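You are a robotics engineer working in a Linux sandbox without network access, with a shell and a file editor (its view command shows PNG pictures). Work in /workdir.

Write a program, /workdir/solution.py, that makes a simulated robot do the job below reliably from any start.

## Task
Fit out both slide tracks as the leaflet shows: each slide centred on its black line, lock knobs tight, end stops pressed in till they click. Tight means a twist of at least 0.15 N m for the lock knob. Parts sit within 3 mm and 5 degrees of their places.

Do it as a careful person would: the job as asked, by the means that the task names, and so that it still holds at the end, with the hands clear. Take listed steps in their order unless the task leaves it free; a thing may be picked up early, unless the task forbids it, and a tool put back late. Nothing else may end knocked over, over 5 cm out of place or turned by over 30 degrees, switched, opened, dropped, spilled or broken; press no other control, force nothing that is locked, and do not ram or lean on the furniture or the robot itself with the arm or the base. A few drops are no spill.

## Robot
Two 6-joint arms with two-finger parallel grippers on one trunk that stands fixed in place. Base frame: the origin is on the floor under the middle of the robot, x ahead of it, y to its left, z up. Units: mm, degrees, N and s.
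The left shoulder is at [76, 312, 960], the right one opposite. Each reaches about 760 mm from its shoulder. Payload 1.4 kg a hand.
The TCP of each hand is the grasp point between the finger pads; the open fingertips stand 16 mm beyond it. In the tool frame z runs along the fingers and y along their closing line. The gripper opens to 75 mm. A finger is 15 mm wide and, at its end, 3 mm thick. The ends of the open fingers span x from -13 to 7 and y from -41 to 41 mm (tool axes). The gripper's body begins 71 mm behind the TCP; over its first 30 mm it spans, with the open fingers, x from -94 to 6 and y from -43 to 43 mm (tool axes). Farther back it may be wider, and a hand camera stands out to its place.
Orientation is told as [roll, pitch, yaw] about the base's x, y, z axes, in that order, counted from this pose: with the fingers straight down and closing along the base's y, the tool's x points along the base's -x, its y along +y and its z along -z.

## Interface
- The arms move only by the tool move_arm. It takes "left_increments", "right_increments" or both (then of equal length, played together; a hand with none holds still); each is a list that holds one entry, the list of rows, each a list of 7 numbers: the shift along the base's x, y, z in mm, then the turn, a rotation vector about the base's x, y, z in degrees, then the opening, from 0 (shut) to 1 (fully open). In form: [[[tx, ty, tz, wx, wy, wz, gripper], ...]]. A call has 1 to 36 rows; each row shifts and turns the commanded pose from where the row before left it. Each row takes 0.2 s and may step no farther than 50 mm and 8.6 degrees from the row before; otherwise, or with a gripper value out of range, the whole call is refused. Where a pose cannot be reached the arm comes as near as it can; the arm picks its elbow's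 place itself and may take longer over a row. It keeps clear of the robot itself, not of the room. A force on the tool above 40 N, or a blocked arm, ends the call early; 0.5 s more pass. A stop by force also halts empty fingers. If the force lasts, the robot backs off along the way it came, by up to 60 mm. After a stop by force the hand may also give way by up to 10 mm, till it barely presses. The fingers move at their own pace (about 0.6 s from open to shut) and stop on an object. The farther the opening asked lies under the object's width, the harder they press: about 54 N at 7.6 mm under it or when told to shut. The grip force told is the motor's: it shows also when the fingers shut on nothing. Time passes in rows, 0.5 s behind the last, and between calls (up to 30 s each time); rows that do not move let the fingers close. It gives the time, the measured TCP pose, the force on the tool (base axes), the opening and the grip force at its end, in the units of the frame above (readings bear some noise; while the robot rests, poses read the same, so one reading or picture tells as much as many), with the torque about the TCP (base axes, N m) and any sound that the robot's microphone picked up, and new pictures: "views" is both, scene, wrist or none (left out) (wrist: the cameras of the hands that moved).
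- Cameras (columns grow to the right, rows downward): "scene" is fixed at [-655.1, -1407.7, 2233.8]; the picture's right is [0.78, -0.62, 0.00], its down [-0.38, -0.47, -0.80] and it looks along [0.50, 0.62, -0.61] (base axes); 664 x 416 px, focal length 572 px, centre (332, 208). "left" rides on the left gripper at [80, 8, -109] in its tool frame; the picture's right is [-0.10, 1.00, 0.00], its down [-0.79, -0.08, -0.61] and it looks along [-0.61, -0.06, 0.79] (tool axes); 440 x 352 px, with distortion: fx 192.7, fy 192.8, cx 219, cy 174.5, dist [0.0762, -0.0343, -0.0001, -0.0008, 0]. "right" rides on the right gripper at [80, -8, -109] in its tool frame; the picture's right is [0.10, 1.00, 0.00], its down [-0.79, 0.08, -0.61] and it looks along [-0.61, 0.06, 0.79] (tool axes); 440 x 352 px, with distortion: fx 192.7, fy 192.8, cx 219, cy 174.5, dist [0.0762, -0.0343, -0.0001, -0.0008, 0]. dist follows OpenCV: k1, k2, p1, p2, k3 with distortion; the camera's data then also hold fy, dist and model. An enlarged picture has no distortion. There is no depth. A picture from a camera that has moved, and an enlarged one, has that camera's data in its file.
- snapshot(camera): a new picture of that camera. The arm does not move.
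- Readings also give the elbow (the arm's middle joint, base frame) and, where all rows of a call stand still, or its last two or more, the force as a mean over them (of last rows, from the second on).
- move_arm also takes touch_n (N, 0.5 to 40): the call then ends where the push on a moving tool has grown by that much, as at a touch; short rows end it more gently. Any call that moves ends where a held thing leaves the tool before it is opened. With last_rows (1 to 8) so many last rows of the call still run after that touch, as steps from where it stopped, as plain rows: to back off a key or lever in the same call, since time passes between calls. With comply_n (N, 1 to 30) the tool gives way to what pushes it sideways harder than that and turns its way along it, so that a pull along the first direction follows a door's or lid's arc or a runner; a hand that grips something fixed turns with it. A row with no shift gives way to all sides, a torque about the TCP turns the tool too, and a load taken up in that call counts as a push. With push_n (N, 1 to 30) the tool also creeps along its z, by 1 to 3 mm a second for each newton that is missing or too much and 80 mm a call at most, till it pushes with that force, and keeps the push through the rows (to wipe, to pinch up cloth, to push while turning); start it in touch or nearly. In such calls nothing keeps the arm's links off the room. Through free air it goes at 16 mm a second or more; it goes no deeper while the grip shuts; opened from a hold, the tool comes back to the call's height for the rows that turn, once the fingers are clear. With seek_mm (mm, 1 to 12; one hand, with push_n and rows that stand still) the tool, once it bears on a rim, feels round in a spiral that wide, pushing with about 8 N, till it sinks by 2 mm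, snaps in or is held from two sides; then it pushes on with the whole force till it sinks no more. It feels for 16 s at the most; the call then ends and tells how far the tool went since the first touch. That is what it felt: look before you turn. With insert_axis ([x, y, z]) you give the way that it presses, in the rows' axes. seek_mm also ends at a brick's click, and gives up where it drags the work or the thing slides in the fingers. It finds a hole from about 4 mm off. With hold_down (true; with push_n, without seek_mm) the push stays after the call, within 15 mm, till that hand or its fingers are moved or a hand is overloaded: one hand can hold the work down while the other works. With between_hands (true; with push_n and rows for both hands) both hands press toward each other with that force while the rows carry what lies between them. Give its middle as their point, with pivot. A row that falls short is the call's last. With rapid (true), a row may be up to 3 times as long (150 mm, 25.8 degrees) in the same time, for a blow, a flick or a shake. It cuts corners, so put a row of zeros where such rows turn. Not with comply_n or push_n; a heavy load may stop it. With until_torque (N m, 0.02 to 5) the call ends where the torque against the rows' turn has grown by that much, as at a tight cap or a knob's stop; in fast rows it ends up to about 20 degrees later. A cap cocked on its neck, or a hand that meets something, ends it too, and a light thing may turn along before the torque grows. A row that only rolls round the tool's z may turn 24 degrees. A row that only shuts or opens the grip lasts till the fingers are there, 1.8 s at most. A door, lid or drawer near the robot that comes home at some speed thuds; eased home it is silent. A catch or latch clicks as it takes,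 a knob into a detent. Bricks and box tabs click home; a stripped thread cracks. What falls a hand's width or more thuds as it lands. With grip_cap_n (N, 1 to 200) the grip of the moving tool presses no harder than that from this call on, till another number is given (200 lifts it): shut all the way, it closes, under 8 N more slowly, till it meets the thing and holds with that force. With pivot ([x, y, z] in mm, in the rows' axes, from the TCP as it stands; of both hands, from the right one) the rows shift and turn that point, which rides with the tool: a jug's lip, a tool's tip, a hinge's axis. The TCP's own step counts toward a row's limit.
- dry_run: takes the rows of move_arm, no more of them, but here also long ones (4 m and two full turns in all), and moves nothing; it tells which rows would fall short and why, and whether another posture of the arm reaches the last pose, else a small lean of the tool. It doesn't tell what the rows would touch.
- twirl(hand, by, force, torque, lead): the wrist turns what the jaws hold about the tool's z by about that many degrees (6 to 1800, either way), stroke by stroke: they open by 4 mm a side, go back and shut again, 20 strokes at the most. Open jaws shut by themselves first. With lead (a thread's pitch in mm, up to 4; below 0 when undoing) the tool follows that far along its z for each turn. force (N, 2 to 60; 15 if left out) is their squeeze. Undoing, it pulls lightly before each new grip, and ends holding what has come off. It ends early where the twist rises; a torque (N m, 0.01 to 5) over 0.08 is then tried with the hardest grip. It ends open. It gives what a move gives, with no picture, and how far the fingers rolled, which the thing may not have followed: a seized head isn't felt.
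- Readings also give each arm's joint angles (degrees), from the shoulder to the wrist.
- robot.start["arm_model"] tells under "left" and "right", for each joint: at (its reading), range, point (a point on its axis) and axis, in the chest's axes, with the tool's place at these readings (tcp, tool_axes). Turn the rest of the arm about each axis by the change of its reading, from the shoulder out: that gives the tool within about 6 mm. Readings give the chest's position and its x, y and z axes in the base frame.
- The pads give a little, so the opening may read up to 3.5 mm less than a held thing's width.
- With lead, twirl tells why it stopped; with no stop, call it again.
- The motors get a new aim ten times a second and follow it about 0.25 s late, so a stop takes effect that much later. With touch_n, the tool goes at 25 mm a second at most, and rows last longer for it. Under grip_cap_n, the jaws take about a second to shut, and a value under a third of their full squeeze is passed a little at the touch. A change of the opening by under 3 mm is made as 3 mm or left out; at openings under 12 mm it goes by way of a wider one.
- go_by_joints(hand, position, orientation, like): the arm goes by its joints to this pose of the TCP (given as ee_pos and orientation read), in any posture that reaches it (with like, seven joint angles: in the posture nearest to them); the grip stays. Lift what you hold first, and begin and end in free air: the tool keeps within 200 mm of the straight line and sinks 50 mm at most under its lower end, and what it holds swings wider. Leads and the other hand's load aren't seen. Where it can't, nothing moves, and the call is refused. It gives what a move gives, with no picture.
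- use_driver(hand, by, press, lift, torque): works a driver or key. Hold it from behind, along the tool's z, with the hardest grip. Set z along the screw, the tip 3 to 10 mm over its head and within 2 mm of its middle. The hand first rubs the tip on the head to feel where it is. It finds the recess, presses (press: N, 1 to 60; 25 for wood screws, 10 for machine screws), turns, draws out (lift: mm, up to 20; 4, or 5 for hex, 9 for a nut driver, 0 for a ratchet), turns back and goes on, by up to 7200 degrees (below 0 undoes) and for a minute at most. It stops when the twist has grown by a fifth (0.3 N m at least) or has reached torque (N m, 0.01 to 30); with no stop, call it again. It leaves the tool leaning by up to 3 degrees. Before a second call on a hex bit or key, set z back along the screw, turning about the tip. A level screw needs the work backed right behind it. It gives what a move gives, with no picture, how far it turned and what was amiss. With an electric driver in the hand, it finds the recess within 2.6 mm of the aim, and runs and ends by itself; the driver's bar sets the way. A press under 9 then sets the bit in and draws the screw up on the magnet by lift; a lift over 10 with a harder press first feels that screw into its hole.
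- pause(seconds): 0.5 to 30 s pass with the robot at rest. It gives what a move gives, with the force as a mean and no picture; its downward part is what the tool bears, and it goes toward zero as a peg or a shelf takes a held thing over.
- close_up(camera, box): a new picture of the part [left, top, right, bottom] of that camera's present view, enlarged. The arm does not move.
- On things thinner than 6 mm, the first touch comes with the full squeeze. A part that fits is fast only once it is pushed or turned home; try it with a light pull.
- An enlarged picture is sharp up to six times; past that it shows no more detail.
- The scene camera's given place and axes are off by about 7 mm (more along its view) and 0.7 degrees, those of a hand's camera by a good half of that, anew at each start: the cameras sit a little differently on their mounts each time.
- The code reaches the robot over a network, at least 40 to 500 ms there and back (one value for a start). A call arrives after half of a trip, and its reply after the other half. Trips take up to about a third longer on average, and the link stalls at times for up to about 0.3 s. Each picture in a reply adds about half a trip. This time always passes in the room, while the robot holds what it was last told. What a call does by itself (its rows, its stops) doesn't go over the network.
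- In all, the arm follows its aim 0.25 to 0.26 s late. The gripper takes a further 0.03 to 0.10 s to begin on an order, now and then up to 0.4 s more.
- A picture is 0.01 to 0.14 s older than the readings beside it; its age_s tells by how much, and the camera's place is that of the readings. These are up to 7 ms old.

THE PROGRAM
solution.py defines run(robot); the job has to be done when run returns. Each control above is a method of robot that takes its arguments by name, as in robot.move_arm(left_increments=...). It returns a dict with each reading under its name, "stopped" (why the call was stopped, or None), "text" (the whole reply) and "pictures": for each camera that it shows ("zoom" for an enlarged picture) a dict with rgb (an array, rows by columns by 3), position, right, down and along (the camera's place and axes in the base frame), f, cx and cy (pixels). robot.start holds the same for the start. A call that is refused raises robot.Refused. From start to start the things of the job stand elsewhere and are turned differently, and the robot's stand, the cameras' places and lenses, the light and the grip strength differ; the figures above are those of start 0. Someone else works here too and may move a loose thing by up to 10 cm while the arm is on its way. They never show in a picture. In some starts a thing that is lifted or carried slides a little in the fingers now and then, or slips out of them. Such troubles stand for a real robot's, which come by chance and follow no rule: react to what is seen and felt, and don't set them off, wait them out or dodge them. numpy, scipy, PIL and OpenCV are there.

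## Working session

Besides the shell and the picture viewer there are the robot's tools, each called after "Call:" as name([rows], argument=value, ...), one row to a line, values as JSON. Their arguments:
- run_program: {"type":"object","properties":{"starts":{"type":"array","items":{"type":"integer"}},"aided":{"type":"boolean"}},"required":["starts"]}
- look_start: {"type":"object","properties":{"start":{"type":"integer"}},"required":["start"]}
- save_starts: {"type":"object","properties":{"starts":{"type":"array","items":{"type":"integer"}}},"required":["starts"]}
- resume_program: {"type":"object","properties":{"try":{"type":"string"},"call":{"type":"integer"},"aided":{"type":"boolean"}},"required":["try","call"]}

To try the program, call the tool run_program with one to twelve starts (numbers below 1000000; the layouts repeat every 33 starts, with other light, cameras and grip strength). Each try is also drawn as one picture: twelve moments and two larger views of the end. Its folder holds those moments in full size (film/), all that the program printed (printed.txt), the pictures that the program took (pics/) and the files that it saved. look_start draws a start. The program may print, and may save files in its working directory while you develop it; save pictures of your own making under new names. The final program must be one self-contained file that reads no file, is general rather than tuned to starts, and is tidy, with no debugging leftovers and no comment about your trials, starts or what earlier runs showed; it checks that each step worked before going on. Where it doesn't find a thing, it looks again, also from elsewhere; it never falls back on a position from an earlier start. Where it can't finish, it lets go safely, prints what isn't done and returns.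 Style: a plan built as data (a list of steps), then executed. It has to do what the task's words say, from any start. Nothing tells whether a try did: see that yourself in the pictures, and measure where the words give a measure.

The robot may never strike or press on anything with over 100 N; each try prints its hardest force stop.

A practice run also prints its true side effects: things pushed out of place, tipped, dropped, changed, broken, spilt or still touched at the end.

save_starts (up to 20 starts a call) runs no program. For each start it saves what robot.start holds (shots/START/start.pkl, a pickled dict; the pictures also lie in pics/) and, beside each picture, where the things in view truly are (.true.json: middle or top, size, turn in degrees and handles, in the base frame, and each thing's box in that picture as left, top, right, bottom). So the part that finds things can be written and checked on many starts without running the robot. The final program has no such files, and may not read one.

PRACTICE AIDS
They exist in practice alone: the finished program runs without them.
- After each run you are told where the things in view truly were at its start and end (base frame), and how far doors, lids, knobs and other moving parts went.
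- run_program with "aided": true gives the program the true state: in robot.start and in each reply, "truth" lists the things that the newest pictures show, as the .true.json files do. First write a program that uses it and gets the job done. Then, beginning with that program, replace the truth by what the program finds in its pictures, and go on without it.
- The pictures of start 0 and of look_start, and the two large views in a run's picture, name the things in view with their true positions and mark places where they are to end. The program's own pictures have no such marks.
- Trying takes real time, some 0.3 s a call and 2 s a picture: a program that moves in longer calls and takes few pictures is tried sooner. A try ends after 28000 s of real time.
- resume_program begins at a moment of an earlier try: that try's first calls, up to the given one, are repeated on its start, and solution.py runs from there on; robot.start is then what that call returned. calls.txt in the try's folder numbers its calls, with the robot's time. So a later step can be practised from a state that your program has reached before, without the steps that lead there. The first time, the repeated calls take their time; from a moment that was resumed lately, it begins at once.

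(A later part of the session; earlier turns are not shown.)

```bash
cd /workdir && cat src/h_fit.py src/z_run.py
```

```text
# ---------------------------------------------------------------- putting the parts on the tracks

CAGE_ROOM, SET_BACK, STUCK = 8.0, 16.0, 13.0
LOW_LEVEL, CAGE_LEVEL, HIGH_LEVEL = 6.0, 14.5, 17.5
ENTERED = -100.0
ON_PEG, IN_HOLE, ROOF = 8.4, 1.4, 23.2
PRESSES = (21, 27, 32, 36)
TWIST_GRIP, STEP = 35, 15
RUNS_FREE, TIGHT, FIRM = 0.14, 0.26, 0.36


def leaning(lean):
    """The tool with its pads at the origin, closing along y and leaning about y."""
    return turn(1, lean) @ TOOL_DOWN @ pose(-PAD)


def along_track(level):
    """Poses of the tool on a slide or stop that close along the track, the fingers' lowest corner at this level."""
    return np.array([pose(Z * (level + 7 * math.cos(math.radians(lean)) + 6 * abs(math.sin(math.radians(lean)))))
                     @ turn(2, flip) @ leaning(lean) for lean in np.arange(-60, 61, 7.5) for flip in (-90, 90)])


CAGES, PRESSERS = along_track(CAGE_LEVEL), along_track(ROOF + IN_HOLE)
KNOB_CAGES = pose(BOSS * X) @ along_track(KNOB_HOME - 3)
TWISTS = np.array([pose(Z * 1.5) @ leaning(lean) @ pose(4 * X) for lean in range(-50, 51, 5)])


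class Fitter(Hands):
    def prepare(self):
        """Learns both arms' errors and finds the parts."""
        for arm in self.arms:
            if len(arm.sightings) < 5:
                arm.sightings.clear()
                self.calibrate(arm)
                self.survey(arm)
        for arm in self.arms[::-1]:
            self.survey(arm)

    def seated(self, kind, x, y):
        """The part of this kind that sits on the track at x, if any; of the end stops, the one at the end y."""
        return next((part for part in self.parts if part.kind is kind and part.is_on(x)
                     and (kind is not END_STOP or abs(part.frame[1, 3] - y) < 4)), None)

    def loose(self, kind, near):
        """The nearest part of this kind that is still to be fitted."""
        for lie, searcher in [(AS_LAID, None), *itertools.product((TUMBLED, PROPPED), self.arms)]:
            if searcher:
                self.survey(searcher, lie, looks=6)
            parts = [part for part in self.parts if part.kind is kind and not part.fast
                     and (kind is END_STOP or not part.fitted)]
            if parts:
                return min(parts, key=lambda part: norm(part.middle - near[:3, 3]))
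        raise Trouble(f"no {kind.name} is to be seen")

    def look_at(self, arm, part, sink=2.0):
        """Finds a part on the board again, if need be from farther up."""
        if not self.locate(arm, part, self.see_all(arm, part.middle), sink=sink):
            self.withdraw(arm)
            if not self.locate(arm, part, self.see_all(arm, part.middle), 20, sink):
                self.lose(arm, part)

    # Slides.

    def plan_push(self, part, x, y, riders):
        """The arm, its cage and opening, and the end of the first stretch of a slide's cheapest way along the track.

        A car with too little room before or behind it is moved by its knob.
        """
        start, terrain = part.frame[1, 3], self.terrain([part] + riders)
        stations = np.linspace(start, y, int(abs(y - start) / 20) + 2)
        frames = np.array([on_track(x, station) for station in stations])
        options = [(arm, cages, length + CAGE_ROOM, cost) for arm in self.arms
                   for cages, length, cost in [(CAGES, part.kind.length, 0)] + [(KNOB_CAGES, 24.5, 3) for _ in riders]]
        costs = np.hstack([effort(arm, terrain, frames, cages, opening) + cost
                           for arm, cages, opening, cost in options])
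        rest = np.zeros(len(stations))
        for first in range(len(stations) - 2, -1, -1):
            ways = np.maximum.accumulate(costs[first:])[1:] + 2 + rest[first + 1:, None]
            rest[first] = ways.min()
        if not np.isfinite(rest[0]):
            raise Trouble(f"the {part.kind.name} cannot be reached on its track")
        ways += np.repeat([0.0 if option[0] is self.busy else 0.7 for option in options], len(CAGES))
        last, choice = np.unravel_index(ways.argmin(), ways.shape)
        arm, cages, opening, _ = options[choice // len(CAGES)]
        return arm, cages[choice % len(CAGES)], opening, stations[last + 1]

    def shove(self, arm, goal, pace):
        """Takes the tool along the track. A slide that catches is eased and rocked; False if it stays caught."""
        for sway in (0, 4, 7, 10):
            if sway:
                short = difference(arm.tool, goal)[1]
                rocking = [(pose([share * sway, -short, 0]) @ goal, 0.5 * np.sign(short) * Y) for share in (0, 1, -1)]
                arm.bear(rocking, PAD, pace=4)
            arm.glide(goal, pace=pace, free=False)
            if abs(difference(arm.tool, goal)[1]) < STUCK:
                return True
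        return False

    def enter(self, part, x):
        """Pushes a slide onto a track with one finger: low at first, then raised over the track's nose and peg hole.

        The hand is tilted, which keeps the other finger clear above the track.
        """
        half = part.kind.length / 2
        opening = min(2 * half + 28, OPEN)

        def stations():
            behind, meeting, nose = part.frame[1, 3] - half - 6, -TRACK_END - 2 * half, -TRACK_END - 8
            way = [(x, meeting, LOW_LEVEL), (x, nose, LOW_LEVEL), (x, nose + 1, HIGH_LEVEL), (x, ENTERED, HIGH_LEVEL)]
            way = [station for station in way[:-1] if station[1] > behind + 8] + way[-1:]
            return [on_track(*station) for station in [(part.frame[0, 3], behind, way[0][2])] + way]

        arm, pusher = self.cheapest(stations(), turn(1, 12) @ pose(-X * opening / 2) @ along_track(0), opening, part)
        self.take_up(arm, opening)
        self.hover(arm, stations()[0] @ pusher, 40)
        self.look_at(arm, part)
        if not (part.is_on(x) or part.faces(x)):
            raise Replan(f"the {part.kind.name} is not in line with its track")
        first, *onward = stations()
        arm.glide(pose(Z * 16) @ first @ pusher)
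        arm.settle(first @ pusher, (1.5, 2.5, 2), tries=4)
        going = all(self.shove(arm, station @ pusher, 6) for station in onward)
        reached = (arm.tool @ inv(pusher))[1, 3]
        part.frame = on_track(x, reached + half - 5 * (not going))
        arm.glide(on_track(x, reached - (3 if going else 9), HIGH_LEVEL) @ pusher, free=False)
        self.withdraw(arm)
        self.look_at(arm, part)
        return going

    def push(self, part, x, y, riders=()):
        """Moves a slide along a track toward y between loosely open jaws, as far as one arm does well."""
        arm, cage, opening, end = self.plan_push(part, x, y, list(riders))
        self.take_up(arm, opening)
        self.hover(arm, on_track(x, part.frame[1, 3]) @ cage, 52 if riders else 36)
        self.look_at(arm, part)
        if not part.is_on(x):
            raise Replan(f"the {part.kind.name} is not on its track")
        at = part.frame[1, 3]
        arm.glide(pose(Z * 14) @ on_track(x, at) @ cage)
        arm.settle(on_track(x, at) @ cage, (2, 2, 1.2), tries=4)
        lead = math.copysign(CAGE_ROOM / 2 - 0.8, end - at)
        going = all(self.shove(arm, on_track(x, station + lead) @ cage, 15)
                    for station in np.linspace(at, end, int(abs(end - at) / 70) + 2)[1:])
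        for _ in range(7):
            part.frame = on_track(x, apply(arm.tool, PAD)[1] + apply(cage, PAD)[0] - math.copysign(CAGE_ROOM / 2, lead))
            with self.look_in_touch(arm, part.middle) as view:
                seen = self.locate(arm, part, view)
            miss, moved, at = end - part.frame[1, 3], abs(part.frame[1, 3] - at) > 0.5, part.frame[1, 3]
            if not (seen and going and end == y and 0.7 < abs(miss) < STUCK):
                break
            more = 0.9 * miss if moved else math.copysign(max(abs(miss), 2), miss)
            lead = lead + more if miss * lead > 0 else math.copysign(CAGE_ROOM / 2, miss)
            going = self.shove(arm, on_track(x, end + lead) @ cage, 3)
        arm.glide(on_track(x, part.frame[1, 3]) @ cage, free=False)
        for rider in riders:
            rider.frame[:2, 3] = apply(part.frame, BOSS)[:2]
        self.withdraw(arm, 60 if riders else HOVER)
        self.look_at(arm, part)
        return going

    def centre(self, part, x, y, riders=(), tolerance=1.3):
        """Brings a slide to its line. After a push that was too weak to move it, the next one aims beyond the line."""
        aim = y
        for tries in range(8):
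            at = part.frame[1, 3]
            if abs(at - y) < tolerance + 0.15 * max(tries - 3, 0):
                return
            outside = at - part.kind.length / 2 < ENTERED - 15
            if not (self.enter(part, x) if outside else self.push(part, x, aim, riders)):
                raise Trouble(f"the {part.kind.name} is caught on its way")
            aim = aim + np.clip(y - at, -2, 2) if abs(part.frame[1, 3] - at) < 0.8 else y
        raise Trouble(f"the {part.kind.name} does not come to rest on its line")

    def fit_slide(self, kind, x, y):
        start = on_track(x, -TRACK_END - SET_BACK - kind.length / 2)
        part = self.seated(kind, x, y) or self.loose(kind, start)
        if not (part.is_on(x) or part.faces(x)):
            self.put_down(*self.fetch(part, start), tolerance=1.2)
            if not part.faces(x):
                raise Replan(f"the {kind.name} does not stand in line with its track")
        self.centre(part, x, y)

    # End stops.

    def straddle(self, arm, target):
        """Sets the held stop astride the rail: tilted, one leg feels for the rail's side, then the other drops."""
        def placed(side, aside, level, tilt, yaw=0):
            shift = target[:3, 3] * [1, 1, 0] + [side * aside, 0, level]
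            return pose(shift) @ turn(2, yaw) @ turn(1, side * tilt) @ pose(rotation=target[:3, :3])

        side = SIDES[self.cost_of(arm, np.array([placed(side, 5, 12, 10) for side in SIDES])).argmin()]
        down, inward = -1.5 * Z, -2.5 * side * X
        steps = [(placed(side, 5, 8, 10), down)]
        steps += [(placed(side, -3, 7, 10, yaw), down + inward) for yaw in (0, 3, -3, 3, -3, 0)]
        steps += [(placed(side, -2, 6, 0), down + inward / 2), (placed(side, 0, 6, 0), down)]
        for _ in range(3):
            back, peg = inv(arm.held), apply(arm.held, Z * 4)
            arm.glide(placed(side, 5, 20, 10) @ back)
            arm.settle(placed(side, 5, 18, 10) @ back, 1.5, peg, tries=3)
            arm.bear([(frame @ back, force) for frame, force in steps], peg, pace=6)
            with self.look_in_touch(arm, target[:3, 3] + 12 * Z) as view:
                self.check_load(arm)
                self.see_load(arm, view)
                seen = arm.tool @ arm.held
            if seen[2, 3] < ON_PEG + 2.4 and abs(seen[0, 3] - target[0, 3]) < 5 and seen[2, 2] > 0.99:
                return
            self.withdraw(arm, 16)
        raise Trouble("the end stop does not go astride the rail")

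    def find_hole(self, arm, target):
        """Loosens the jaws and slides the stop to and fro on the rail till its peg drops into the hole."""
        part, tool, width = arm.load, pose(Z * (ON_PEG - target[2, 3])) @ target @ inv(arm.held), END_STOP.length
        arm.glide(tool, free=False)
        arm.load, part.frame, shift = None, pose(-3 * Z) @ target, 0.0
        arm.grip(width + 1.2)
        for reach in (0, 3.5, 5, 7):
            if reach:
                way = np.array([pose(Y * (shift + share * reach)) @ tool for share in (-0.5, -1, 0, 0.5, 1, 0)])
                arm.drive(arm.solve(way), pace=1.5, free=False)
            with self.look_in_touch(arm, part.middle) as view:
                if not self.locate(arm, part, view, sink=5):
                    break
            if not ((ON_PEG + IN_HOLE) / 2 <= part.frame[2, 3] <= ON_PEG + 3 and part.in_line(target[0, 3])):
                break
            shift += float(np.clip(target[1, 3] - part.frame[1, 3], -4, 4))
        arm.grip(width + 10)
        self.withdraw(arm, 30)
        self.look_at(arm, part, sink=5)

    def press(self, part, x, y):
        """Presses a stop home with the shut fingertips, harder each time till it clicks."""
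        arm, presser = self.cheapest([on_track(x, y)], PRESSERS, 0, part)
        self.take_up(arm, 0)
        tool = on_track(x, y) @ presser
        tip = np.array([-6 * np.clip(10 * tool[2, 0], -1, 1), 0, 16])
        tool = pose([x, y, ROOF + IN_HOLE] - apply(tool, tip)) @ tool
        self.hover(arm, tool, 20)
        self.look_at(arm, part, sink=5)
        if not part.is_on(x):
            raise Replan("the end stop is not in its hole")
        arm.heard = ""
        for force in PRESSES:
            arm.settle(pose(Z * 6) @ tool, 1.5, tip, tries=4)
            arm.bear([(tool, -2 * Z)], tip, pace=4)
            pushes = -Z * force * np.array([0.9, 0.95, 0.98, 1, 0.98, 0])[:, None]
            arm.bear([(pose(push / 2) @ tool, push) for push in pushes], tip, pace=40)
            part.fast = "snap" in arm.heard or "click" in arm.heard
            if part.fast:
                break
        self.withdraw(arm)
        if not part.fast:
            raise Trouble("the end stop does not click")
        part.frame = on_track(x, y)

    def fit_stop(self, x, y):
        if not self.seated(END_STOP, x, y):
            above = on_track(x, y, ON_PEG - 1)
            arm, target = self.fetch(self.loose(END_STOP, above), above)
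            self.bring_over(arm, target)
            self.straddle(arm, target)
            self.find_hole(arm, target)
        part = self.seated(END_STOP, x, y)
        if not part:
            raise Replan("the end stop's peg has not found its hole")
        self.press(part, x, y)

    # Lock knobs.

    def insert(self, knob, car):
        """Stands a knob in a car's boss. Where the pin misses the hole, it tries again in ever wider circles."""
        arm, target = self.fetch(knob, car.frame @ pose(BOSS - PIN_TIP))
        self.bring_over(arm, target)

        def placed(shift):
            return pose(apply(car.frame, BOSS) - PIN_TIP + shift, target[:3, :3]) @ inv(arm.held)

        for radius in (0, 2, 3, 4, 3, 5):
            arm.settle(placed(Z * 6), 2, apply(arm.held, PIN_TIP), tries=2)
            view = self.see_all(arm, apply(car.frame, BOSS + Z * 10))
            self.check_load(arm)
            self.see_load(arm, view)
            self.locate(arm, car, view, reach=5)
            tip = apply(arm.held, PIN_TIP)
            arm.settle(placed(Z * 3), (1, 1, 2), tip, tries=4)
            circle = [(placed(shift), -Z) for shift in ring(-4 * Z, radius, count=8)[[*range(8), 0]] if radius]
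            arm.bear([(placed(-3 * Z), 0 * Z)] + circle + [(placed(-8 * Z), -1.5 * Z)], tip, pace=3)
            with self.look_in_touch(arm, apply(car.frame, BOSS + Z * 10)) as view:
                seen = self.see_load(arm, view)
                miss = apply(arm.tool @ arm.held, PIN_TIP) - apply(car.frame, BOSS)
            if norm(miss[:2]) < 5.5 and abs(miss[2] + PIN_FREE) < PIN_FREE / 2:
                arm.glide(pose(Z) @ arm.tool, free=False)
                self.let_go(arm, arm.gap + JAW_ROOM)
                knob.frame = pose(apply(car.frame, BOSS) - PIN_TIP - PIN_FREE * Z)
                return self.look_at(arm, knob, sink=4)
            self.withdraw(arm, 16 - min(miss[2], 0))
            if not seen:
                break
        raise Trouble("the lock knob's pin does not find the boss")

    def plan_twist(self, knob):
        """The arm and its tool's poses, in the knob's place, along the best clockwise stroke."""
        frames, terrain = knob.frame @ turn(2, -np.arange(0, 360, STEP)), self.terrain([knob])
        costs = np.hstack([effort(arm, terrain, frames, TWISTS, 40, hover=8) + 0.5 * (arm is not self.busy)
                           for arm in self.arms])
        spans = np.arange(1, 11)
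        totals = np.maximum.accumulate([np.maximum(costs, np.roll(costs, -span, axis=0)) for span in spans])
        totals += 20 / spans[:, None, None]
        if not np.isfinite(totals.min()):
            raise Trouble("the lock knob cannot be reached in its boss")
        span, first, choice = np.unravel_index(totals.argmin(), totals.shape)
        stroke = turn(2, -STEP * np.arange(first, first + span + 2)) @ TWISTS[choice % len(TWISTS)]
        return self.arms[choice // len(TWISTS)], stroke

    def twist(self, knob, car, strokes):
        """Turns a knob by so many strokes (below 0: undoing), or till it is tight."""
        knob.frame = pose(knob.frame[:3, 3])
        arm, stroke = self.plan_twist(knob)
        stroke, middle, opening = stroke[::np.sign(strokes)], len(stroke) // 2, 40
        self.take_up(arm, opening)
        tool = knob.frame @ stroke[middle]
        self.travel(arm, self.lifted(arm, arm.solve(tool), tool[2, 3] + 30)[0])
        self.look_at_knob(arm, knob, car)
        arm.glide(knob.frame @ stroke[middle])
        knob.fast, back = False, stroke[middle::-1]
        for _ in range(abs(strokes)):
            arm.drive(arm.solve(knob.frame @ back), pace=25)
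            if norm(apply(arm.tool, PAD) - apply(knob.frame @ stroke[0], PAD)) > 3:
                arm.settle(knob.frame @ stroke[0], 2.0, tries=3)
            arm.grip(0, grip_cap_n=TWIST_GRIP)
            if arm.gap < 20:
                raise Trouble("the fingers did not shut on the lock knob")
            if strokes < 0:
                arm.drive(arm.solve(knob.frame @ stroke[1:]), 15.5, False)
            elif not arm.drive(arm.solve(knob.frame @ stroke[1:]), 15.5, False, until_torque=0.2) or arm.torque > TIGHT:
                knob.fast = self.tighten(arm)
            slid_off = arm.gap < 20
            arm.grip(opening, grip_cap_n=200)
            if knob.fast or slid_off:
                break
            knob.turns += np.sign(strokes) * STEP * (len(stroke) - 1) / 360
            back = stroke[np.argmin([norm(rotvec(inv(step) @ arm.tool)) for step in stroke])::-1]
        self.withdraw(arm, 30)
        self.look_at_knob(arm, knob, car)

    def look_at_knob(self, arm, knob, car):
        """Finds a car again and the height of the knob in its boss."""
        view = self.see_all(arm, apply(car.frame, BOSS))
        if not self.locate(arm, car, view):
            self.look_at(arm, car)
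            view = arm.close_up(knob.middle, 50)
        over_boss = apply(on_track(TRACK_X * np.sign(car.frame[0, 3]), car.frame[1, 3]), BOSS)[:2]
        knob.frame[:2, 3] = over_boss
        if not self.locate(arm, knob, view, sink=4):
            self.look_at(arm, knob, sink=4)
        if not knob.fitted:
            raise Replan("the lock knob does not stand in its boss")
        knob.frame = pose([*over_boss, np.clip(knob.frame[2, 3], KNOB_HOME, KNOB_HOME + THREAD_LENGTH)])

    def tighten(self, arm):
        """Twists the gripped knob firmly; True if it holds against that. Where the fingers slide, they grip harder."""
        for _ in range(3):
            pad = pose(apply(arm.tool, PAD))
            goal = arm.solve(pad @ turn(2, -3) @ inv(pad) @ arm.tool)
            arm.drive([goal], 15, False, [arm.wind_up(arm.joints, 0 * Z, PAD, -TIGHT * Z)], hold=3)
            if arm.gap < 20 or arm.torque < RUNS_FREE:
                return False
            if arm.torque > FIRM:
                return True
            arm.grip(0, grip_cap_n=200)
        return arm.torque > TIGHT

    def fit_knob(self, x):
        """Screws a knob in. Turning drags the car, so the car is centred again before the knob locks it."""
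        car = self.seated(HINGE_CAR, x, 0)
        if not car:
            raise Trouble("the hinge car is not on its track")
        if not self.seated(LOCK_KNOB, x, 0):
            self.insert(self.loose(LOCK_KNOB, car.frame), car)
        knob = self.seated(LOCK_KNOB, x, 0)
        if not knob:
            raise Replan("the lock knob does not stand in its boss")
        tolerance = 1.2
        for _ in range(14):
            deep = knob.turns > 0.6 * THREAD_TURNS or knob.frame[2, 3] < KNOB_HOME + THREAD_LENGTH / 2
            if knob.fast and deep and abs(car.frame[1, 3]) < tolerance:
                return
            if knob.fast:
                self.twist(knob, car, -1)
                tolerance += 0.12
            self.centre(car, x, 0, [knob], 1.1 if deep else 5)
            self.twist(knob, car, 4)
        raise Trouble("the lock knob does not lock its car on the line")

    # Mending and ending.

    def recover(self, last_resort):
        """Frees the working hand after trouble: a load is put down, fingers round a part are opened and raised."""
        arm = self.busy
        if arm is None or not arm.sightings:
            return
        if arm.load:
            self.check_load(arm)
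            if last_resort:
                return self.lower(arm)
            self.withdraw(arm)
            return self.set_aside(arm)
        gripping = arm.gap > max(arm.opening + 1, EMPTY)
        arm.grip(arm.gap + 8 if gripping else arm.opening, grip_cap_n=200)
        if arm.tool[2, 3] < 90:
            self.withdraw(arm)

    def check_slides(self):
        """Looks at the slides that no knob holds once more, and puts them back on their lines if they have moved."""
        for kind, x, y in [step.arguments for step in PLAN if step.action is Fitter.fit_slide]:
            part = self.seated(kind, x, y)
            if not part:
                raise Trouble(f"a {kind.name} is not on its track")
            if kind is not HINGE_CAR:
                arm, cage = self.cheapest([on_track(x, y)], CAGES, kind.length + CAGE_ROOM, part)
                self.take_up(arm, kind.length + CAGE_ROOM)
                self.hover(arm, on_track(x, y) @ cage)
                self.look_at(arm, part)
                if abs(part.frame[1, 3] - y) > 1.8:
                    self.centre(part, x, y)

    def park(self):
        self.give_way_to(None)


# ---------------------------------------------------------------- the plan

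@dataclass
class Step:
    text: str
    action: object
    arguments: tuple = ()


PORT, STARBOARD = TRACK_X, -TRACK_X
TRACKS = {"port": PORT, "starboard": STARBOARD}
PLAN = [
    Step("find the board and the parts", Fitter.prepare),
    *(Step(f"press an end stop into the lettered end of the {name} track", Fitter.fit_stop, (x, STOP_Y))
      for name, x in TRACKS.items()),
    *(Step(f"slide a snap slide onto the {name} track", Fitter.fit_slide, (SNAP_SLIDE, x, 75))
      for name, x in TRACKS.items()),
    *(Step(f"slide a hinge car onto the {name} track", Fitter.fit_slide, (HINGE_CAR, x, 0))
      for name, x in TRACKS.items()),
    Step("slide the red eye slide onto the port track", Fitter.fit_slide, (RED_EYE, PORT, -75)),
    Step("slide the green eye slide onto the starboard track", Fitter.fit_slide, (GREEN_EYE, STARBOARD, -75)),
    *(Step(f"screw a lock knob tight in the {name} hinge car", Fitter.fit_knob, (x,)) for name, x in TRACKS.items()),
    *(Step(f"press an end stop into the open end of the {name} track", Fitter.fit_stop, (x, -STOP_Y))
      for name, x in TRACKS.items()),
    Step("check that the slides are still on their lines", Fitter.check_slides),
    Step("take the hands clear", Fitter.park),
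]
TRIES = 12


def attempt(robot, action, *arguments):
    """Runs an action; gives the trouble that it met, if any."""
    try:
        action(*arguments)
    except (Trouble, robot.Refused, ValueError, IndexError) as trouble:
        return trouble
    return None


def free_hands(robot, fitter):
    for last_resort in (False, False, False, True):
        attempt(robot, fitter.recover, last_resort)
        if not any(arm.load for arm in fitter.arms):
            return


def carry_out(robot, fitter, step):
    """Tries a step till it has worked. Each try goes on from what is known of the bench by then."""
    for _ in range(TRIES):
        trouble = attempt(robot, step.action, fitter, *step.arguments)
        if trouble is None:
            return True
        print(f"Trouble with '{step.text}': {trouble}")
        if not isinstance(trouble, Replan):
            free_hands(robot, fitter)
    return False


def run(robot):
    fitter = Fitter(robot)
    for index, step in enumerate(PLAN):
        if not carry_out(robot, fitter, step):
            free_hands(robot, fitter)
            attempt(robot, fitter.park)
            print("Not done: " + "; ".join(left.text for left in PLAN[index:]))
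            return
    print("Both slide tracks are fitted out.")
```

```bash
cd /workdir && cat src/e_bench.py
```

```text
# ---------------------------------------------------------------- the kinds of part

def resting(shape, frame):
    """The pose, turned like the frame, in which the shape lies on the plane z = 0 with its middle over the origin."""
    middle = apply(frame, shape.middle)
    return pose([-middle[0], -middle[1], -apply(frame, shape.corners)[:, 2].min()]) @ frame


def slants(shape):
    """The turns that lay a shape on those slanted faces of its hull on which it can rest."""
    planes = ConvexHull(shape.corners).equations
    normals, levels = planes[:, :3], planes[:, 3]
    feet = shape.middle - normals * (normals @ shape.middle + levels)[:, None]
    steady = np.unique(normals[(feet @ normals.T + levels).max(1) < 0.001].round(2), axis=0)
    return [pose(rotation=turn_between(normal, -Z)) for normal in steady if np.abs(normal).max() < 0.99]


@dataclass(eq=False)
class Kind:
    """Period: the turn about z that leaves it the same. A hold is (closing axis, width, point, greatest lean, cost).

    Serves tells by a grip and its width whether the part can be put in its place with it. A fit to a picture with
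    the sure score proves that the part is there; one with the least score is enough to keep track of it.
    """
    name: str
    shape: Shape
    colour: str
    count: int
    period: int
    holds: list
    tilts: tuple = (0,)
    serves: object = lambda grip, width: True
    least_score: float = 0.5
    sure_score: float = 0.62

    def __post_init__(self):
        """Lists the grips (the tool in the part's axes) at which the shut fingers touch nothing but the hold."""
        across = {"x": turn(2, -90), "y": pose(), "z": turn(0, 90)}
        grips = [(pose(point) @ across[closing] @ turn(1, lean) @ turn(2, flip) @ TOOL_DOWN @ pose(-PAD), width, cost)
                 for closing, width, point, limit, cost in self.holds for flip in (0, 180)
                 for lean in np.arange(-180, 180, 7.5) if abs(lean) <= limit]
        grips = [(grip, width, cost) for grip, width, cost in grips if not any(
            self.shape.contains(apply(grip, PAD_POINTS + Y * side * (width / 2 + 1))).any() for side in SIDES)]
        self.grips, self.widths, self.costs = (np.array(column) for column in zip(*grips))
        self.serving = np.array([self.serves(grip, width) for grip, width, _ in grips])
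        self.length = float(np.ptp(self.shape.corners[:, 0]))
        self.radius = float(norm(self.shape.corners - self.shape.middle, axis=1).max())

    def rests(self, tumbled):
        if not tumbled:
            return [resting(self.shape, turn(1, tilt)) for tilt in self.tilts]
        tips = [] if self.shape is KNOB else [turn(0, 90), turn(0, -90), turn(1, 90), turn(1, -90), *slants(self.shape)]
        return [resting(self.shape, tip) for tip in tips + [turn(0, 180)]]


SLIDE_HOLDS = [("x", 32, (0, 0, 14.5), 180, 0.3), ("y", 34, (0, 0, 12), 180, 0)]
EYE_HOLDS = SLIDE_HOLDS + [("x", 28, (0, 0, 32), 60, 0.8), ("y", 10, (0, 0, 33), 60, 1.0)]
CAR_HOLDS = [("x", 62, (0, 0, 14.5), 180, 0.6), ("y", 34, (-3, 0, 12), 180, 0),
             ("y", 19, (-15, 0, 35), 60, 5), ("x", 23.8, (-17.3, 0, 38), 60, 6)]
STOP_HOLDS = [("x", 24, (0, 0, 17.5), 180, 0), ("x", 24, (0, 0, 21), 60, 1.0), ("y", 34, (0, 0, 15), 180, 0)]
END_STOP = Kind("end stop", STOP, "yellow", 4, 180, STOP_HOLDS, serves=lambda grip, width: width == 24)
SNAP_SLIDE = Kind("snap slide", SNAP, "pale", 2, 180, SLIDE_HOLDS, least_score=0.58, sure_score=0.69)
HINGE_CAR = Kind("hinge car", CAR, "pale", 2, 360, CAR_HOLDS, least_score=0.52, sure_score=0.67)
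RED_EYE = Kind("red eye slide", EYE, "red", 1, 180, EYE_HOLDS)
GREEN_EYE = Kind("green eye slide", EYE, "green", 1, 180, EYE_HOLDS)
KNOB_HOLDS = [("y", 25.6, (0, 0, 0), 180, 0), ("y", 12, (0, 0, -17), 180, 1.5), ("y", 12, (0, 0, -23), 180, 2.5),
              ("y", 6, (0, 0, -31), 180, 5), ("z", 42, (0, 0, -14), 180, 1.5)]
LOCK_KNOB = Kind("lock knob", KNOB, "black", 2, 15, KNOB_HOLDS, tilts=(90, 72, 106), least_score=0.64, sure_score=0.71,
                 serves=lambda grip, width: width == 25.6 and unit(apply(grip, LENS))[2] < 0.87)
KINDS = [END_STOP, SNAP_SLIDE, HINGE_CAR, RED_EYE, GREEN_EYE, LOCK_KNOB]


@dataclass(eq=False)
class Part:
    """Fast: pressed home or screwed tight. Propped: fallen onto or against something. Turns: how far screwed in."""
    kind: Kind
    frame: np.ndarray
    fast: bool = False
    propped: bool = False
    turns: float = 0.0

    @property
    def middle(self):
        return apply(self.frame, self.kind.shape.middle)

    def in_line(self, x, slack=4.5, skew=10):
        """Whether it stands upright on the line of the track at x, and turned as it is to sit there."""
        along = -self.frame[1, 0] if self.kind.period == 360 else abs(self.frame[1, 0])
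        turned = along < math.cos(math.radians(skew)) and self.kind is not LOCK_KNOB
        return abs(self.frame[0, 3] - x) < slack and self.frame[2, 2] > 0.985 and not turned

    def is_on(self, x):
        """Whether it sits on the track at x, if only with its end; or, if it is a knob, in a boss there."""
        level = KNOB_HOME + THREAD_LENGTH / 2 if self.kind is LOCK_KNOB else 0
        engaged = abs(self.frame[1, 3]) < TRACK_END + self.kind.length / 2 - 8
        return engaged and self.in_line(x, 6, 18) and abs(self.frame[2, 3] - level) < (7 if level else 5)

    def faces(self, x):
        """Whether it stands before the open end of the track at x, ready to be pushed on."""
        front = self.frame[1, 3] + self.kind.length / 2
        return -26 < front + TRACK_END <= 8 and self.in_line(x, 4, 7) and abs(self.frame[2, 3]) < 4

    @property
    def fitted(self):
        return any(self.is_on(side * TRACK_X) for side in SIDES)


def on_track(x, y, z=0.0):
    """The pose of a slide or stop on a track; a hinge car then has its ears toward the lettering."""
    return pose([x, y, z]) @ turn(2, -90)


def floor_at(point):
    return 0.0 if (np.abs(point[:2]) < BOARD_HALF).all() else BENCH


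def squared_up(kind, frame):
    """A fitted pose without what is only noise: a slight tilt, or a knob's turn about its own axis."""
    rotation = frame[:3, :3]
    if kind is LOCK_KNOB:
        if abs(rotation[2, 2]) > 0.97:
            return pose(frame[:3, 3], turn(1, 0 if rotation[2, 2] > 0 else 180)[:3, :3])
        level = unit(np.cross(Z, rotation[:, 2]))
        return pose(frame[:3, 3], np.column_stack([np.cross(level, rotation[:, 2]), level, rotation[:, 2]]))
    up = rotation[:, np.abs(rotation[2]).argmax()]
    if abs(up[2]) < math.cos(math.radians(4)):
        return frame
    middle = apply(frame, kind.shape.middle)
    return pose(middle, turn_between(up * np.sign(up[2]), Z) @ rotation) @ pose(-kind.shape.middle)


# ---------------------------------------------------------------- the bench as far as it is known

HOVER = 45.0
AS_LAID, TUMBLED, PROPPED = range(3)
ANY_TURN = Rotation.random(1200, 0).as_matrix()
FIRST_LOOKS = [(-20, 5, 85, 80, 0, -20), (-42, 5, 85, 80, 0, -20), (5, 10, 80, 80, 0, 0), (-30, 0, 85, 70, 0, 0)]
TUCKED = np.array([45.0, -10, 110, 70, 0, 0])
BENCH_RIM = np.vstack([np.linspace((*start, BENCH), (*end, BENCH), 600) for start, end in itertools.pairwise(
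    [BENCH_LOW, (BENCH_LOW[0], BENCH_HIGH[1]), BENCH_HIGH, (BENCH_HIGH[0], BENCH_LOW[1])])])
BENCH_CELLS = np.array([(x, y, BENCH + 15) for x in range(-220, 300, 40) for y in range(-490, 460, 40)], float)


def mirrored(arm, joints):
    """A posture of the left arm, for either arm."""
    return np.multiply(joints, [arm.side, 1, 1, 1, arm.side, arm.side]).astype(float)


class Bench:
    def __init__(self, robot):
        self.arms = [Arm(robot, "right"), Arm(robot, "left")]
        self.busy = None
        self.parts, self.shunned = [], []
        self.leaflet, self.leaflet_merit = (LEAFLET_ANYWHERE, pose([226, 0, BENCH])), 0.0
        self.deck = None
        self.random = np.random.default_rng(0)

    def fixtures(self):
        return [(BOARD, pose()), (FURNITURE, pose()), self.leaflet]

    def placed(self, without=()):
        """The parts that lie on the bench."""
        without = [*without, *(arm.load for arm in self.arms)]
        return [(part.kind.shape, part.frame) for part in self.parts if part not in without]

    def terrain(self, without=()):
        return Terrain(self.fixtures() + [(ROBOT_DECK, self.deck)] + self.placed(without))

    def covers(self, arm, without=(), near=None):
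        """The parts that may hide something from the camera, in its axes."""
        if arm.load:
            arm.load.frame = arm.tool @ arm.held
        return [(part.kind.shape, inv(arm.camera) @ part.frame) for part in self.parts
                if part not in without and (near is None or norm(part.middle - near) < 130)]

    # Getting about.

    def lifted(self, arm, joints, level):
        """Postures with the tool raised to a level; those that lean and stray the least come first."""
        tool = arm.frames(joints)[-1]
        rise = level - tool[2, 3]
        if rise < 5:
            return joints[None]
        outward = unit((tool[:3, 3] - arm.base[:3, 3]) * [1, 1, 0])
        aside = np.cross(outward, Z)
        choices = arm.solve(np.array([
            pose(tool[:3, 3] + rise * (Z - inward * outward + across * aside), rot(aside * lean) @ tool[:3, :3])
            for across in (0, 0.4, -0.4, 1, -1) for inward in (0, 0.3, 0.7, 1.5) for lean in (0, 5, 10, 17, 25, 35)]))
        return choices[np.isfinite(arm.strain(choices))]

    def route(self, arm, goal, margin):
        """The postures on the lowest way to a goal that clears everything by the margin, if there is one."""
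        terrain, gap = self.terrain(), arm.gap
        load = apply(arm.held, arm.load.kind.shape.corners) if arm.load else None

        def room(start, end, sideways):
            postures = np.linspace(start, end, int(np.abs(end - start).max() / 1.2) + 2)
            return arm.headroom(terrain, postures, gap, load, sideways).min()

        def way_out(end, level):
            tops, least = self.lifted(arm, end, level), min(room(end, end, 0), 0) - 1
            tops = tops[arm.headroom(terrain, tops, gap, load, margin) > margin] if len(tops) else tops
            return next((top for top in tops if room(end, top, 0) >= least), None)

        heights = [arm.frames(joints)[-1][2, 3] for joints in (arm.joints, goal)]
        levels = [min(heights)] + [max(heights) + rise for rise in (0, 25, 50, 80, 120, 170)]
        for tuck, level in itertools.product((False, True), levels):
            up, over = way_out(arm.joints, level), way_out(goal, level)
            if up is not None and over is not None:
                way = [up] + [np.r_[end[0], TUCKED[1:5], end[5]] for end in (up, over) if tuck] + [over]
                if all(room(a, b, margin) > margin for a, b in zip(way, way[1:])):
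                    return [via for via in way if (via != arm.joints).any() and (via != goal).any()] + [goal]
        return None

    def withdraw(self, arm, height=HOVER):
        """Raises the tool from the work. False if something holds it back."""
        level = arm.tool[2, 3]
        path = np.vstack([self.lifted(arm, arm.joints, level + rise)[:1] for rise in (min(12, height / 2), height)])
        return not len(path) or arm.drive(path, pace=20, free=False) and arm.tool[2, 3] - level > 0.4 * height

    def take_up(self, arm, opening):
        """Makes an arm the working one and sets its empty jaws, above anything that they would meet."""
        self.give_way_to(arm)
        if abs(arm.opening - opening) > 0.5:
            gaps = np.linspace(arm.gap, opening, 8)
            room = arm.headroom(self.terrain(), np.tile(arm.joints, (len(gaps), 1)), gaps, margin=4).min()
            if room < 6:
                self.withdraw(arm, 12 - room)
            arm.grip(opening)

    def travel(self, arm, goal, margin=12):
        """Moves an arm to a posture, over everything in its way."""
        if not np.isfinite(goal).all():
            raise Trouble("a place is out of reach")
        self.give_way_to(arm)
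        path = self.route(arm, goal, margin) or self.route(arm, goal, margin // 2)
        if not path:
            raise Trouble(f"the {arm.hand} arm has no free way")
        if not arm.drive(path, pace=30 if arm.load else 45):
            raise Trouble(f"the {arm.hand} arm was stopped on its way: {arm.halt}")

    def give_way_to(self, arm):
        """Parks the other arm, if it was the last to work."""
        if self.busy not in (None, arm):
            self.travel(self.busy, mirrored(self.busy, TUCKED))
        self.busy = arm

    def outlooks(self, arm, lowest, margin):
        """Many different postures above the bench from which the hand's camera can look."""
        joints = self.random.uniform((-75, -10, 45, 135, -22, -85), (75, 60, 120, 185, 22, 85), (6000, 6))
        joints[:, 3] -= joints[:, 1] + joints[:, 2]
        heights = arm.frames(joints)[-1][:, 2, 3]
        joints = joints[(arm.strain(joints) < 1) & (heights > lowest) & (heights < lowest + 110)]
        return joints[arm.headroom(self.terrain(), joints, 0, margin=margin) > margin]

    def in_sight(self, arm, joints, points, farthest):
        """Which points the camera has before it, beside the shut fingers, in each of these postures."""
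        seen = apply(inv(arm.frames(joints)[-1] @ arm.mount), points)
        u, v = (seen[..., :2] / np.maximum(seen[..., 2:], 1)).transpose(2, 0, 1)
        beside = v < -0.2 + 0.9 * np.minimum(np.abs(u), 0.6)
        return beside & (np.abs(u) < 0.95) & (v > -0.72) & (norm(seen, axis=-1) < farthest)

    # Finding the board, and with it the arms' errors.

    def find_board(self, arm):
        """Seeks the board with nothing known of the arm but its readings, and makes the board the origin."""
        for posture in FIRST_LOOKS:
            arm.drive([mirrored(arm, posture)])
            if not arm.find_fingers():
                continue
            arm.grip(0)
            view, fits = arm.picture(), []
            for x, y, yaw in itertools.product((380, 470, 560), range(-240, 241, 80), (-7, 0, 7)):
                guess = inv(arm.camera) @ pose([x, y, 750], rot(Z * yaw))
                swing, score = view.best_swing(BOARD, guess, 28)
                fits.append(Fit(swing @ guess, score))
            fits = [fit_shape([view], BOARD, fit.frame, spread(25, 4), (10, 8, 6, 4, 3, 2))
                    for fit in sorted(fits, key=lambda fit: -fit.score)[:6]]
            fit = self.fit_board([view], max(fits, key=lambda fit: fit.merit).frame, spread(12, 3), True)
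            if fit.score > 0.6 and fit.count > 600:
                board = arm.camera @ fit.frame
                self.deck = inv(pose(board[:3, 3], rot(Z * heading(board[:3, 0]))))
                arm.base = self.deck @ SHOULDER[arm.hand]
                self.note(arm, fit)
                return view, fit
        raise Trouble(f"the {arm.hand} hand's camera does not find the board")

    def fit_board(self, views, guess, covariance, search, covers=()):
        """The board's pose in the camera; a search also starts from poses scattered about the guess."""
        if not search:
            starts = [fit_shape(views[:1], BOARD, guess @ pose(Y * shift), covariance, (6, 3), guess, covers).frame
                      for shift in (0, 4, -4)]
            return max((fit_shape(views, BOARD, start, covariance, (5, 3, 2), guess, covers) for start in starts),
                       key=lambda fit: fit.merit)
        steps = self.random.multivariate_normal(np.zeros(6), covariance, 24)
        starts = [guess] + [nudged(guess, step) for step in steps]
        swings = [views[0].best_swing(BOARD, start, 24, covers) + (start,) for start in starts]
        fits = [fit_shape(views, BOARD, swing @ start, 4 * covariance, (8, 6, 4, 3, 2), guess, covers)
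                for swing, _, start in sorted(swings, key=lambda item: -item[1])[:4]]
        return max(fits, key=lambda fit: fit.merit)

    def note(self, arm, fit, bent=False):
        """Takes a fit of the board as the arm's present place, and learns from it unless the arm is bent by a push."""
        if not bent:
            covariance = carried(fit.frame, inv(fit.information + inv(spread(30, 10))))
            arm.sightings.append((arm.joints, inv(fit.frame), covariance))
            arm.learn()
        expected = inv(arm.camera)
        prior = inv(carried(inv(expected), (30 if bent else 2) * POSE_NOISE))
        step = np.linalg.solve(fit.information + prior, fit.information @ offset(expected, fit.frame))
        arm.mend = inv(nudged(pose(), step)) @ arm.mend

    def see_board(self, arm, views, bent=False):
        """Fits the board in pictures just taken and corrects the arm by it. None where it does not show well."""
        guess, covers = inv(arm.camera), self.covers(arm)
        covariance = carried(arm.camera, 2 * arm.doubt() + 4 * bent * POSE_NOISE)
        fit = self.fit_board(views, guess, 4 * covariance, len(arm.sightings) < 5, covers)
        if fit.score < 0.62:
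            fit = max(fit, self.fit_board(views, guess, 9 * covariance, True, covers), key=lambda fit: fit.merit)
        if fit.score < 0.52 or fit.count < 150:
            return None
        self.note(arm, fit, bent)
        return fit

    def calibrate(self, arm):
        """Looks at the board from postures as unlike as possible, which tells the arm's errors."""
        for other in self.arms:
            other.get_in_step()
            if other is not arm and not other.sightings:
                other.drive([mirrored(other, TUCKED)])
        self.give_way_to(arm)
        view, fit = self.find_board(arm)
        seen, visited = [(arm.joints, view, fit)], [arm.joints]
        for _ in range(14):
            lowest, margin = (170, 50) if len(seen) < 3 else (85, 26)
            joints = self.outlooks(arm, lowest, margin)
            shares = self.in_sight(arm, joints, BOARD.points[::12], 470).mean(1)
            joints = joints[shares >= min(0.55, 0.8 * shares.max())]
            novelty = norm((joints[:, None] - visited) * [1.5, 1, 1, 1, 1, 0.5], axis=2).min(1)
            self.travel(arm, joints[novelty.argmax()], margin=margin - 10)
            view = arm.picture()
            visited.append(arm.joints)
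            fit = self.see_board(arm, [view])
            if fit:
                seen.append((arm.joints, view, fit))
                self.see_leaflet(arm, view)
            if len(seen) == 8:
                break
        if len(seen) < 5:
            raise Trouble(f"the {arm.hand} hand's camera sees the board too seldom")
        for index, (joints, view, fit) in enumerate(seen):
            again = self.fit_board([view], inv(arm.frames(joints, arm.errors)[-1] @ arm.mount), spread(5, 1), False)
            if again.merit > fit.merit:
                arm.sightings[index] = (joints, inv(again.frame), arm.sightings[index][2])
        arm.learn()

    def see_leaflet(self, arm, view):
        """Keeps the best fit so far of the leaflet, which stands close behind the board."""
        back = inv(arm.camera)
        if view.shows(apply(back @ pose([226, 0, BENCH]), LEAFLET_FACE.points)).mean() < 0.4:
            return
        guesses = [back @ pose([x, y, BENCH], rot(Z * yaw))
                   for x, y, yaw in itertools.product((205, 225, 245), range(-60, 61, 15), (-5, 0, 5))]
        for guess in sorted(guesses, key=lambda guess: -view.best_swing(LEAFLET_FACE, guess, 1)[1])[:4]:
            fit = fit_shape([view], LEAFLET_FACE, guess, spread((15, 15, 1), (0.3, 0.3, 4)), (6, 4, 2))
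            if fit.score > 0.55 and fit.merit > self.leaflet_merit:
                self.leaflet, self.leaflet_merit = (LEAFLET, arm.camera @ fit.frame), fit.merit

    # Finding the parts.

    def missing(self):
        return [kind for kind in KINDS if sum(part.kind is kind for part in self.parts) < kind.count]

    def seats(self, kind, near, radius):
        """The poses near a place in which a part of this kind can sit on a track or in a boss."""
        if kind is LOCK_KNOB:
            seats = [pose([*apply(car.frame, BOSS)[:2], KNOB_HOME + rise]) for car in self.parts
                     if car.kind is HINGE_CAR and car.fitted for rise in (0, THREAD_LENGTH)]
        elif kind is END_STOP:
            seats = [on_track(side * TRACK_X, end * STOP_Y, z) for end in SIDES for z in (0, 8) for side in SIDES]
        else:
            seats = [on_track(side * TRACK_X, y) for y in range(-180, 110, 16) for side in SIDES]
        return [seat for seat in seats if norm((seat[:3, 3] - near)[:2]) < radius]

    def heaps(self, kind, eye, place):
        """Poses, turned every way, in which a part rests on whatever there is on the line of sight to a place."""
        terrain, shape = self.terrain(), kind.shape
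        spots = place + unit(eye - place) * np.arange(-12, 100, 4)[:, None]
        frames = []
        for rotation in ANY_TURN[::4 if kind is LOCK_KNOB else 1]:
            points = spots[:, None] + (shape.points[::5] - shape.middle) @ rotation.T
            frames.append(pose(spots[(terrain.headroom(points, 0) > -5).argmax()], rotation) @ pose(-shape.middle))
        return frames

    def match(self, arm, view, kind, guesses, reach, without=(), sink=2.0, propped=False):
        """The best fit of a part near these poses, each shifted level by up to reach mm. Its frame is the board's.

        A part that is expected at one pose need show little of its colour, as it may glint or mirror the board.
        """
        camera, shape = arm.camera, kind.shape
        near = apply(guesses[0], shape.middle)
        covers = self.covers(arm, without, near)
        covers += [(thing, inv(camera) @ frame) for thing, frame in self.fixtures()]

        def shifted(guess, reach, twist=(0, 0, 0)):
            middle = apply(guess, shape.middle)
            guess, ray = pose(middle, rot(twist)) @ pose(-middle) @ guess, middle - camera[:3, 3]
            swing, score = view.best_swing(shape, inv(camera) @ guess, reach * view.f / norm(ray), covers)
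            swung = (camera @ swing @ inv(camera))[:3, :3] @ ray
            level = swung * ray[2] / swung[2] if swung[2] < -0.2 * norm(ray) else swung
            return Fit(pose(level - ray) @ guess, score)

        if propped:
            keep, twists, shifts, angles = 16, list(itertools.product((0, -8, 8), repeat=3)), 10, 12
        else:
            keep, twists, shifts = 4, [Z * yaw for yaw in (0, -5, 5, -10, 10)], (8, 8, sink)
            angles = (5, 5, 12) if kind is LOCK_KNOB else (0.5, 0.5, 12)
        starts = sorted((shifted(guess, reach) for guess in guesses), key=lambda start: -start.score)[:keep]
        if len(guesses) > 1 or propped:
            starts = [max((shifted(start.frame, 8, twist) for twist in twists), key=lambda start: start.score)
                      for start in starts]
        best, least_share = Fit(guesses[0]), 0.5 if len(guesses) > 1 else 0.12
        for start in (start.frame for start in starts):
            fit = fit_shape([view], shape, inv(camera) @ start, spread(shifts, angles, start[:3, :3].T), covers=covers)
            mask = view.silhouette([(shape, fit.frame)]) & ~view.silhouette(view.covers)
            if fit.count > 40 and fit.merit > best.merit and view.colour_share(mask, kind.colour) > least_share:
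                best = Fit(camera @ fit.frame, fit.score, fit.count, fit.information)
        return best

    def oddities(self, arm, view):
        """Places on the bench where a picture has edges that nothing known explains, the clearest first."""
        back = inv(arm.camera)
        known = [(shape, back @ frame) for shape, frame in self.placed() + [(FURNITURE, pose()), self.leaflet]]
        explained = view.silhouette(known + view.covers)
        rim = apply(back, BENCH_RIM)
        lines = np.vstack([view.outline(BOARD, back)[1], view.project(rim[view.shows(rim)])]).round().astype(int)
        explained[lines[:, 1], lines[:, 0]] = 1
        explained = cv2.dilate(explained, np.ones((5, 5), np.uint8))
        clear = np.clip((view.slope / view.grain - 3) / 5, 0, 1).astype(np.float32) * (1 - explained)
        axes = [np.arange(low, high, 4.0) for low, high in zip(BENCH_LOW, BENCH_HIGH)]
        cells = np.stack(np.meshgrid(*axes, [BENCH + 16], indexing="ij"), -1)[:, :, 0]
        seen = apply(back, cells.reshape(-1, 3)).reshape(cells.shape)
        top = cv2.remap(clear, view.project(seen).astype(np.float32), None, cv2.INTER_LINEAR)
        top = cv2.GaussianBlur(top * (norm(seen, axis=2) < 560) * (seen[..., 2] > 30), (0, 0), 3.2)
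        peaks = (top == cv2.dilate(top, np.ones((13, 13), np.uint8))) & (top > 0.14)
        return cells[peaks][np.argsort(-top[peaks])]

    def identify(self, arm, wide, place, lie):
        """Takes a close look at a place of a wide picture and enters the missing part that lies there, if any."""
        around = wide.silhouette([(Shape([plain(box(-22, 22, -22, 22, -12, 12))]), inv(arm.camera) @ pose(place))])
        colours = {kind.colour for kind in self.missing() if wide.colour_share(around, kind.colour) > 0.04}
        if not colours:
            return None
        view, fits = arm.close_up(place, 60), {}
        for kind in (kind for kind in KINDS if kind.colour in colours):
            if lie == PROPPED:
                guesses = self.heaps(kind, arm.camera[:3, 3], place)
            else:
                rests = kind.rests(False) + (kind.rests(True) if lie == TUMBLED else [])
                guesses = [pose([*place[:2], floor_at(place)]) @ turn(2, yaw) @ rest
                           for rest in rests for yaw in range(0, 180 if kind.period == 180 else 360, 15)]
                guesses += self.seats(kind, place, 60) if lie == TUMBLED else []
            fit = self.match(arm, view, kind, guesses, 10 + 0.6 * kind.radius, propped=lie == PROPPED)
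            if fit.score > kind.sure_score and fit.count > 80:
                fits[kind] = fit
        kind = max(fits, key=lambda kind: fits[kind].merit, default=None)
        if kind in self.missing():
            part = Part(kind, squared_up(kind, fits[kind].frame), propped=lie == PROPPED)
            if self.stands_apart(arm, view, part):
                self.parts.append(part)
                return part
        return None

    def stands_apart(self, arm, view, part):
        """Whether a newly found part is something other than the things that are known already."""
        back = inv(arm.camera)
        mask = view.silhouette([(part.kind.shape, back @ part.frame)])
        known = view.silhouette([(shape, back @ frame) for shape, frame in self.placed()])
        if FURNITURE.contains(part.middle[None])[0] or not part.propped and (mask & known).sum() > 0.6 * mask.sum():
            return False
        return all(norm(part.middle - other.middle) > (12 if part.propped else 24) for other in self.parts)

    def forget_absent(self, arm, wide):
        """Forgets the loose parts that should show well in a wide picture but are no longer there."""
        for part in [part for part in self.parts if not part.fitted]:
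            kind = part.kind
            corners = apply(inv(arm.camera) @ part.frame, kind.shape.corners)
            if norm(corners, axis=1).max() < 380 and wide.shows(corners, self.covers(arm, [part])).mean() > 0.9:
                view = arm.close_up(part.middle, kind.radius + 18)
                fit = self.match(arm, view, kind, [part.frame], 12, [part], propped=part.propped)
                if fit.score < kind.least_score - 0.05:
                    self.parts.remove(part)

    def scan(self, arm, lie, near=None):
        """Enters the missing parts that a wide picture from here shows whole. Tells which cells it has covered."""
        view = arm.picture()
        self.see_board(arm, [view])
        if lie != AS_LAID:
            self.forget_absent(arm, view)
        places, tried = self.oddities(arm, view), []
        if near is not None and lie == PROPPED:
            places = np.vstack([[*near[:2], self.terrain().height(near, 10) + 12], places])
        places = places[view.shows_all_round(apply(inv(arm.camera), places), 36)]
        places = [place for place in places if lie != AS_LAID or floor_at(place * 1.1) == BENCH]
        if near is not None:
            places.sort(key=lambda place: norm(place - near))
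        for place in places:
            taken = tried + [part.middle for part in self.parts if lie != PROPPED]
            if not self.missing() or len(tried) == (4 if lie == PROPPED else 10):
                break
            if all(norm((place - other)[:2]) > 28 for other in taken) and not self.identify(arm, view, place, lie):
                tried.append(place)
        return view.shows_all_round(apply(inv(arm.camera), BENCH_CELLS), 50)

    def survey(self, arm, lie=AS_LAID, near=None, looks=5):
        """Looks over the arm's side of the bench till nothing is missing, first of all near a place."""
        wanted = 1.0 * (BENCH_CELLS[:, 1] * arm.side > -60)
        if near is not None:
            wanted += 20 * (norm(BENCH_CELLS - near, axis=1) < 140)
        wanted *= self.terrain(self.parts).height(BENCH_CELLS) < 20
        for _ in range(looks):
            if not self.missing() or wanted.sum() < 3:
                return
            joints = self.outlooks(arm, 130, 20)
            sights = self.in_sight(arm, joints, BENCH_CELLS, 430)
            best = (sights @ wanted).argmax()
            self.take_up(arm, 0)
            self.travel(arm, joints[best])
            wanted *= np.where(self.scan(arm, lie, near), np.where(sights[best], 0.02, 0.5), 1)
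```

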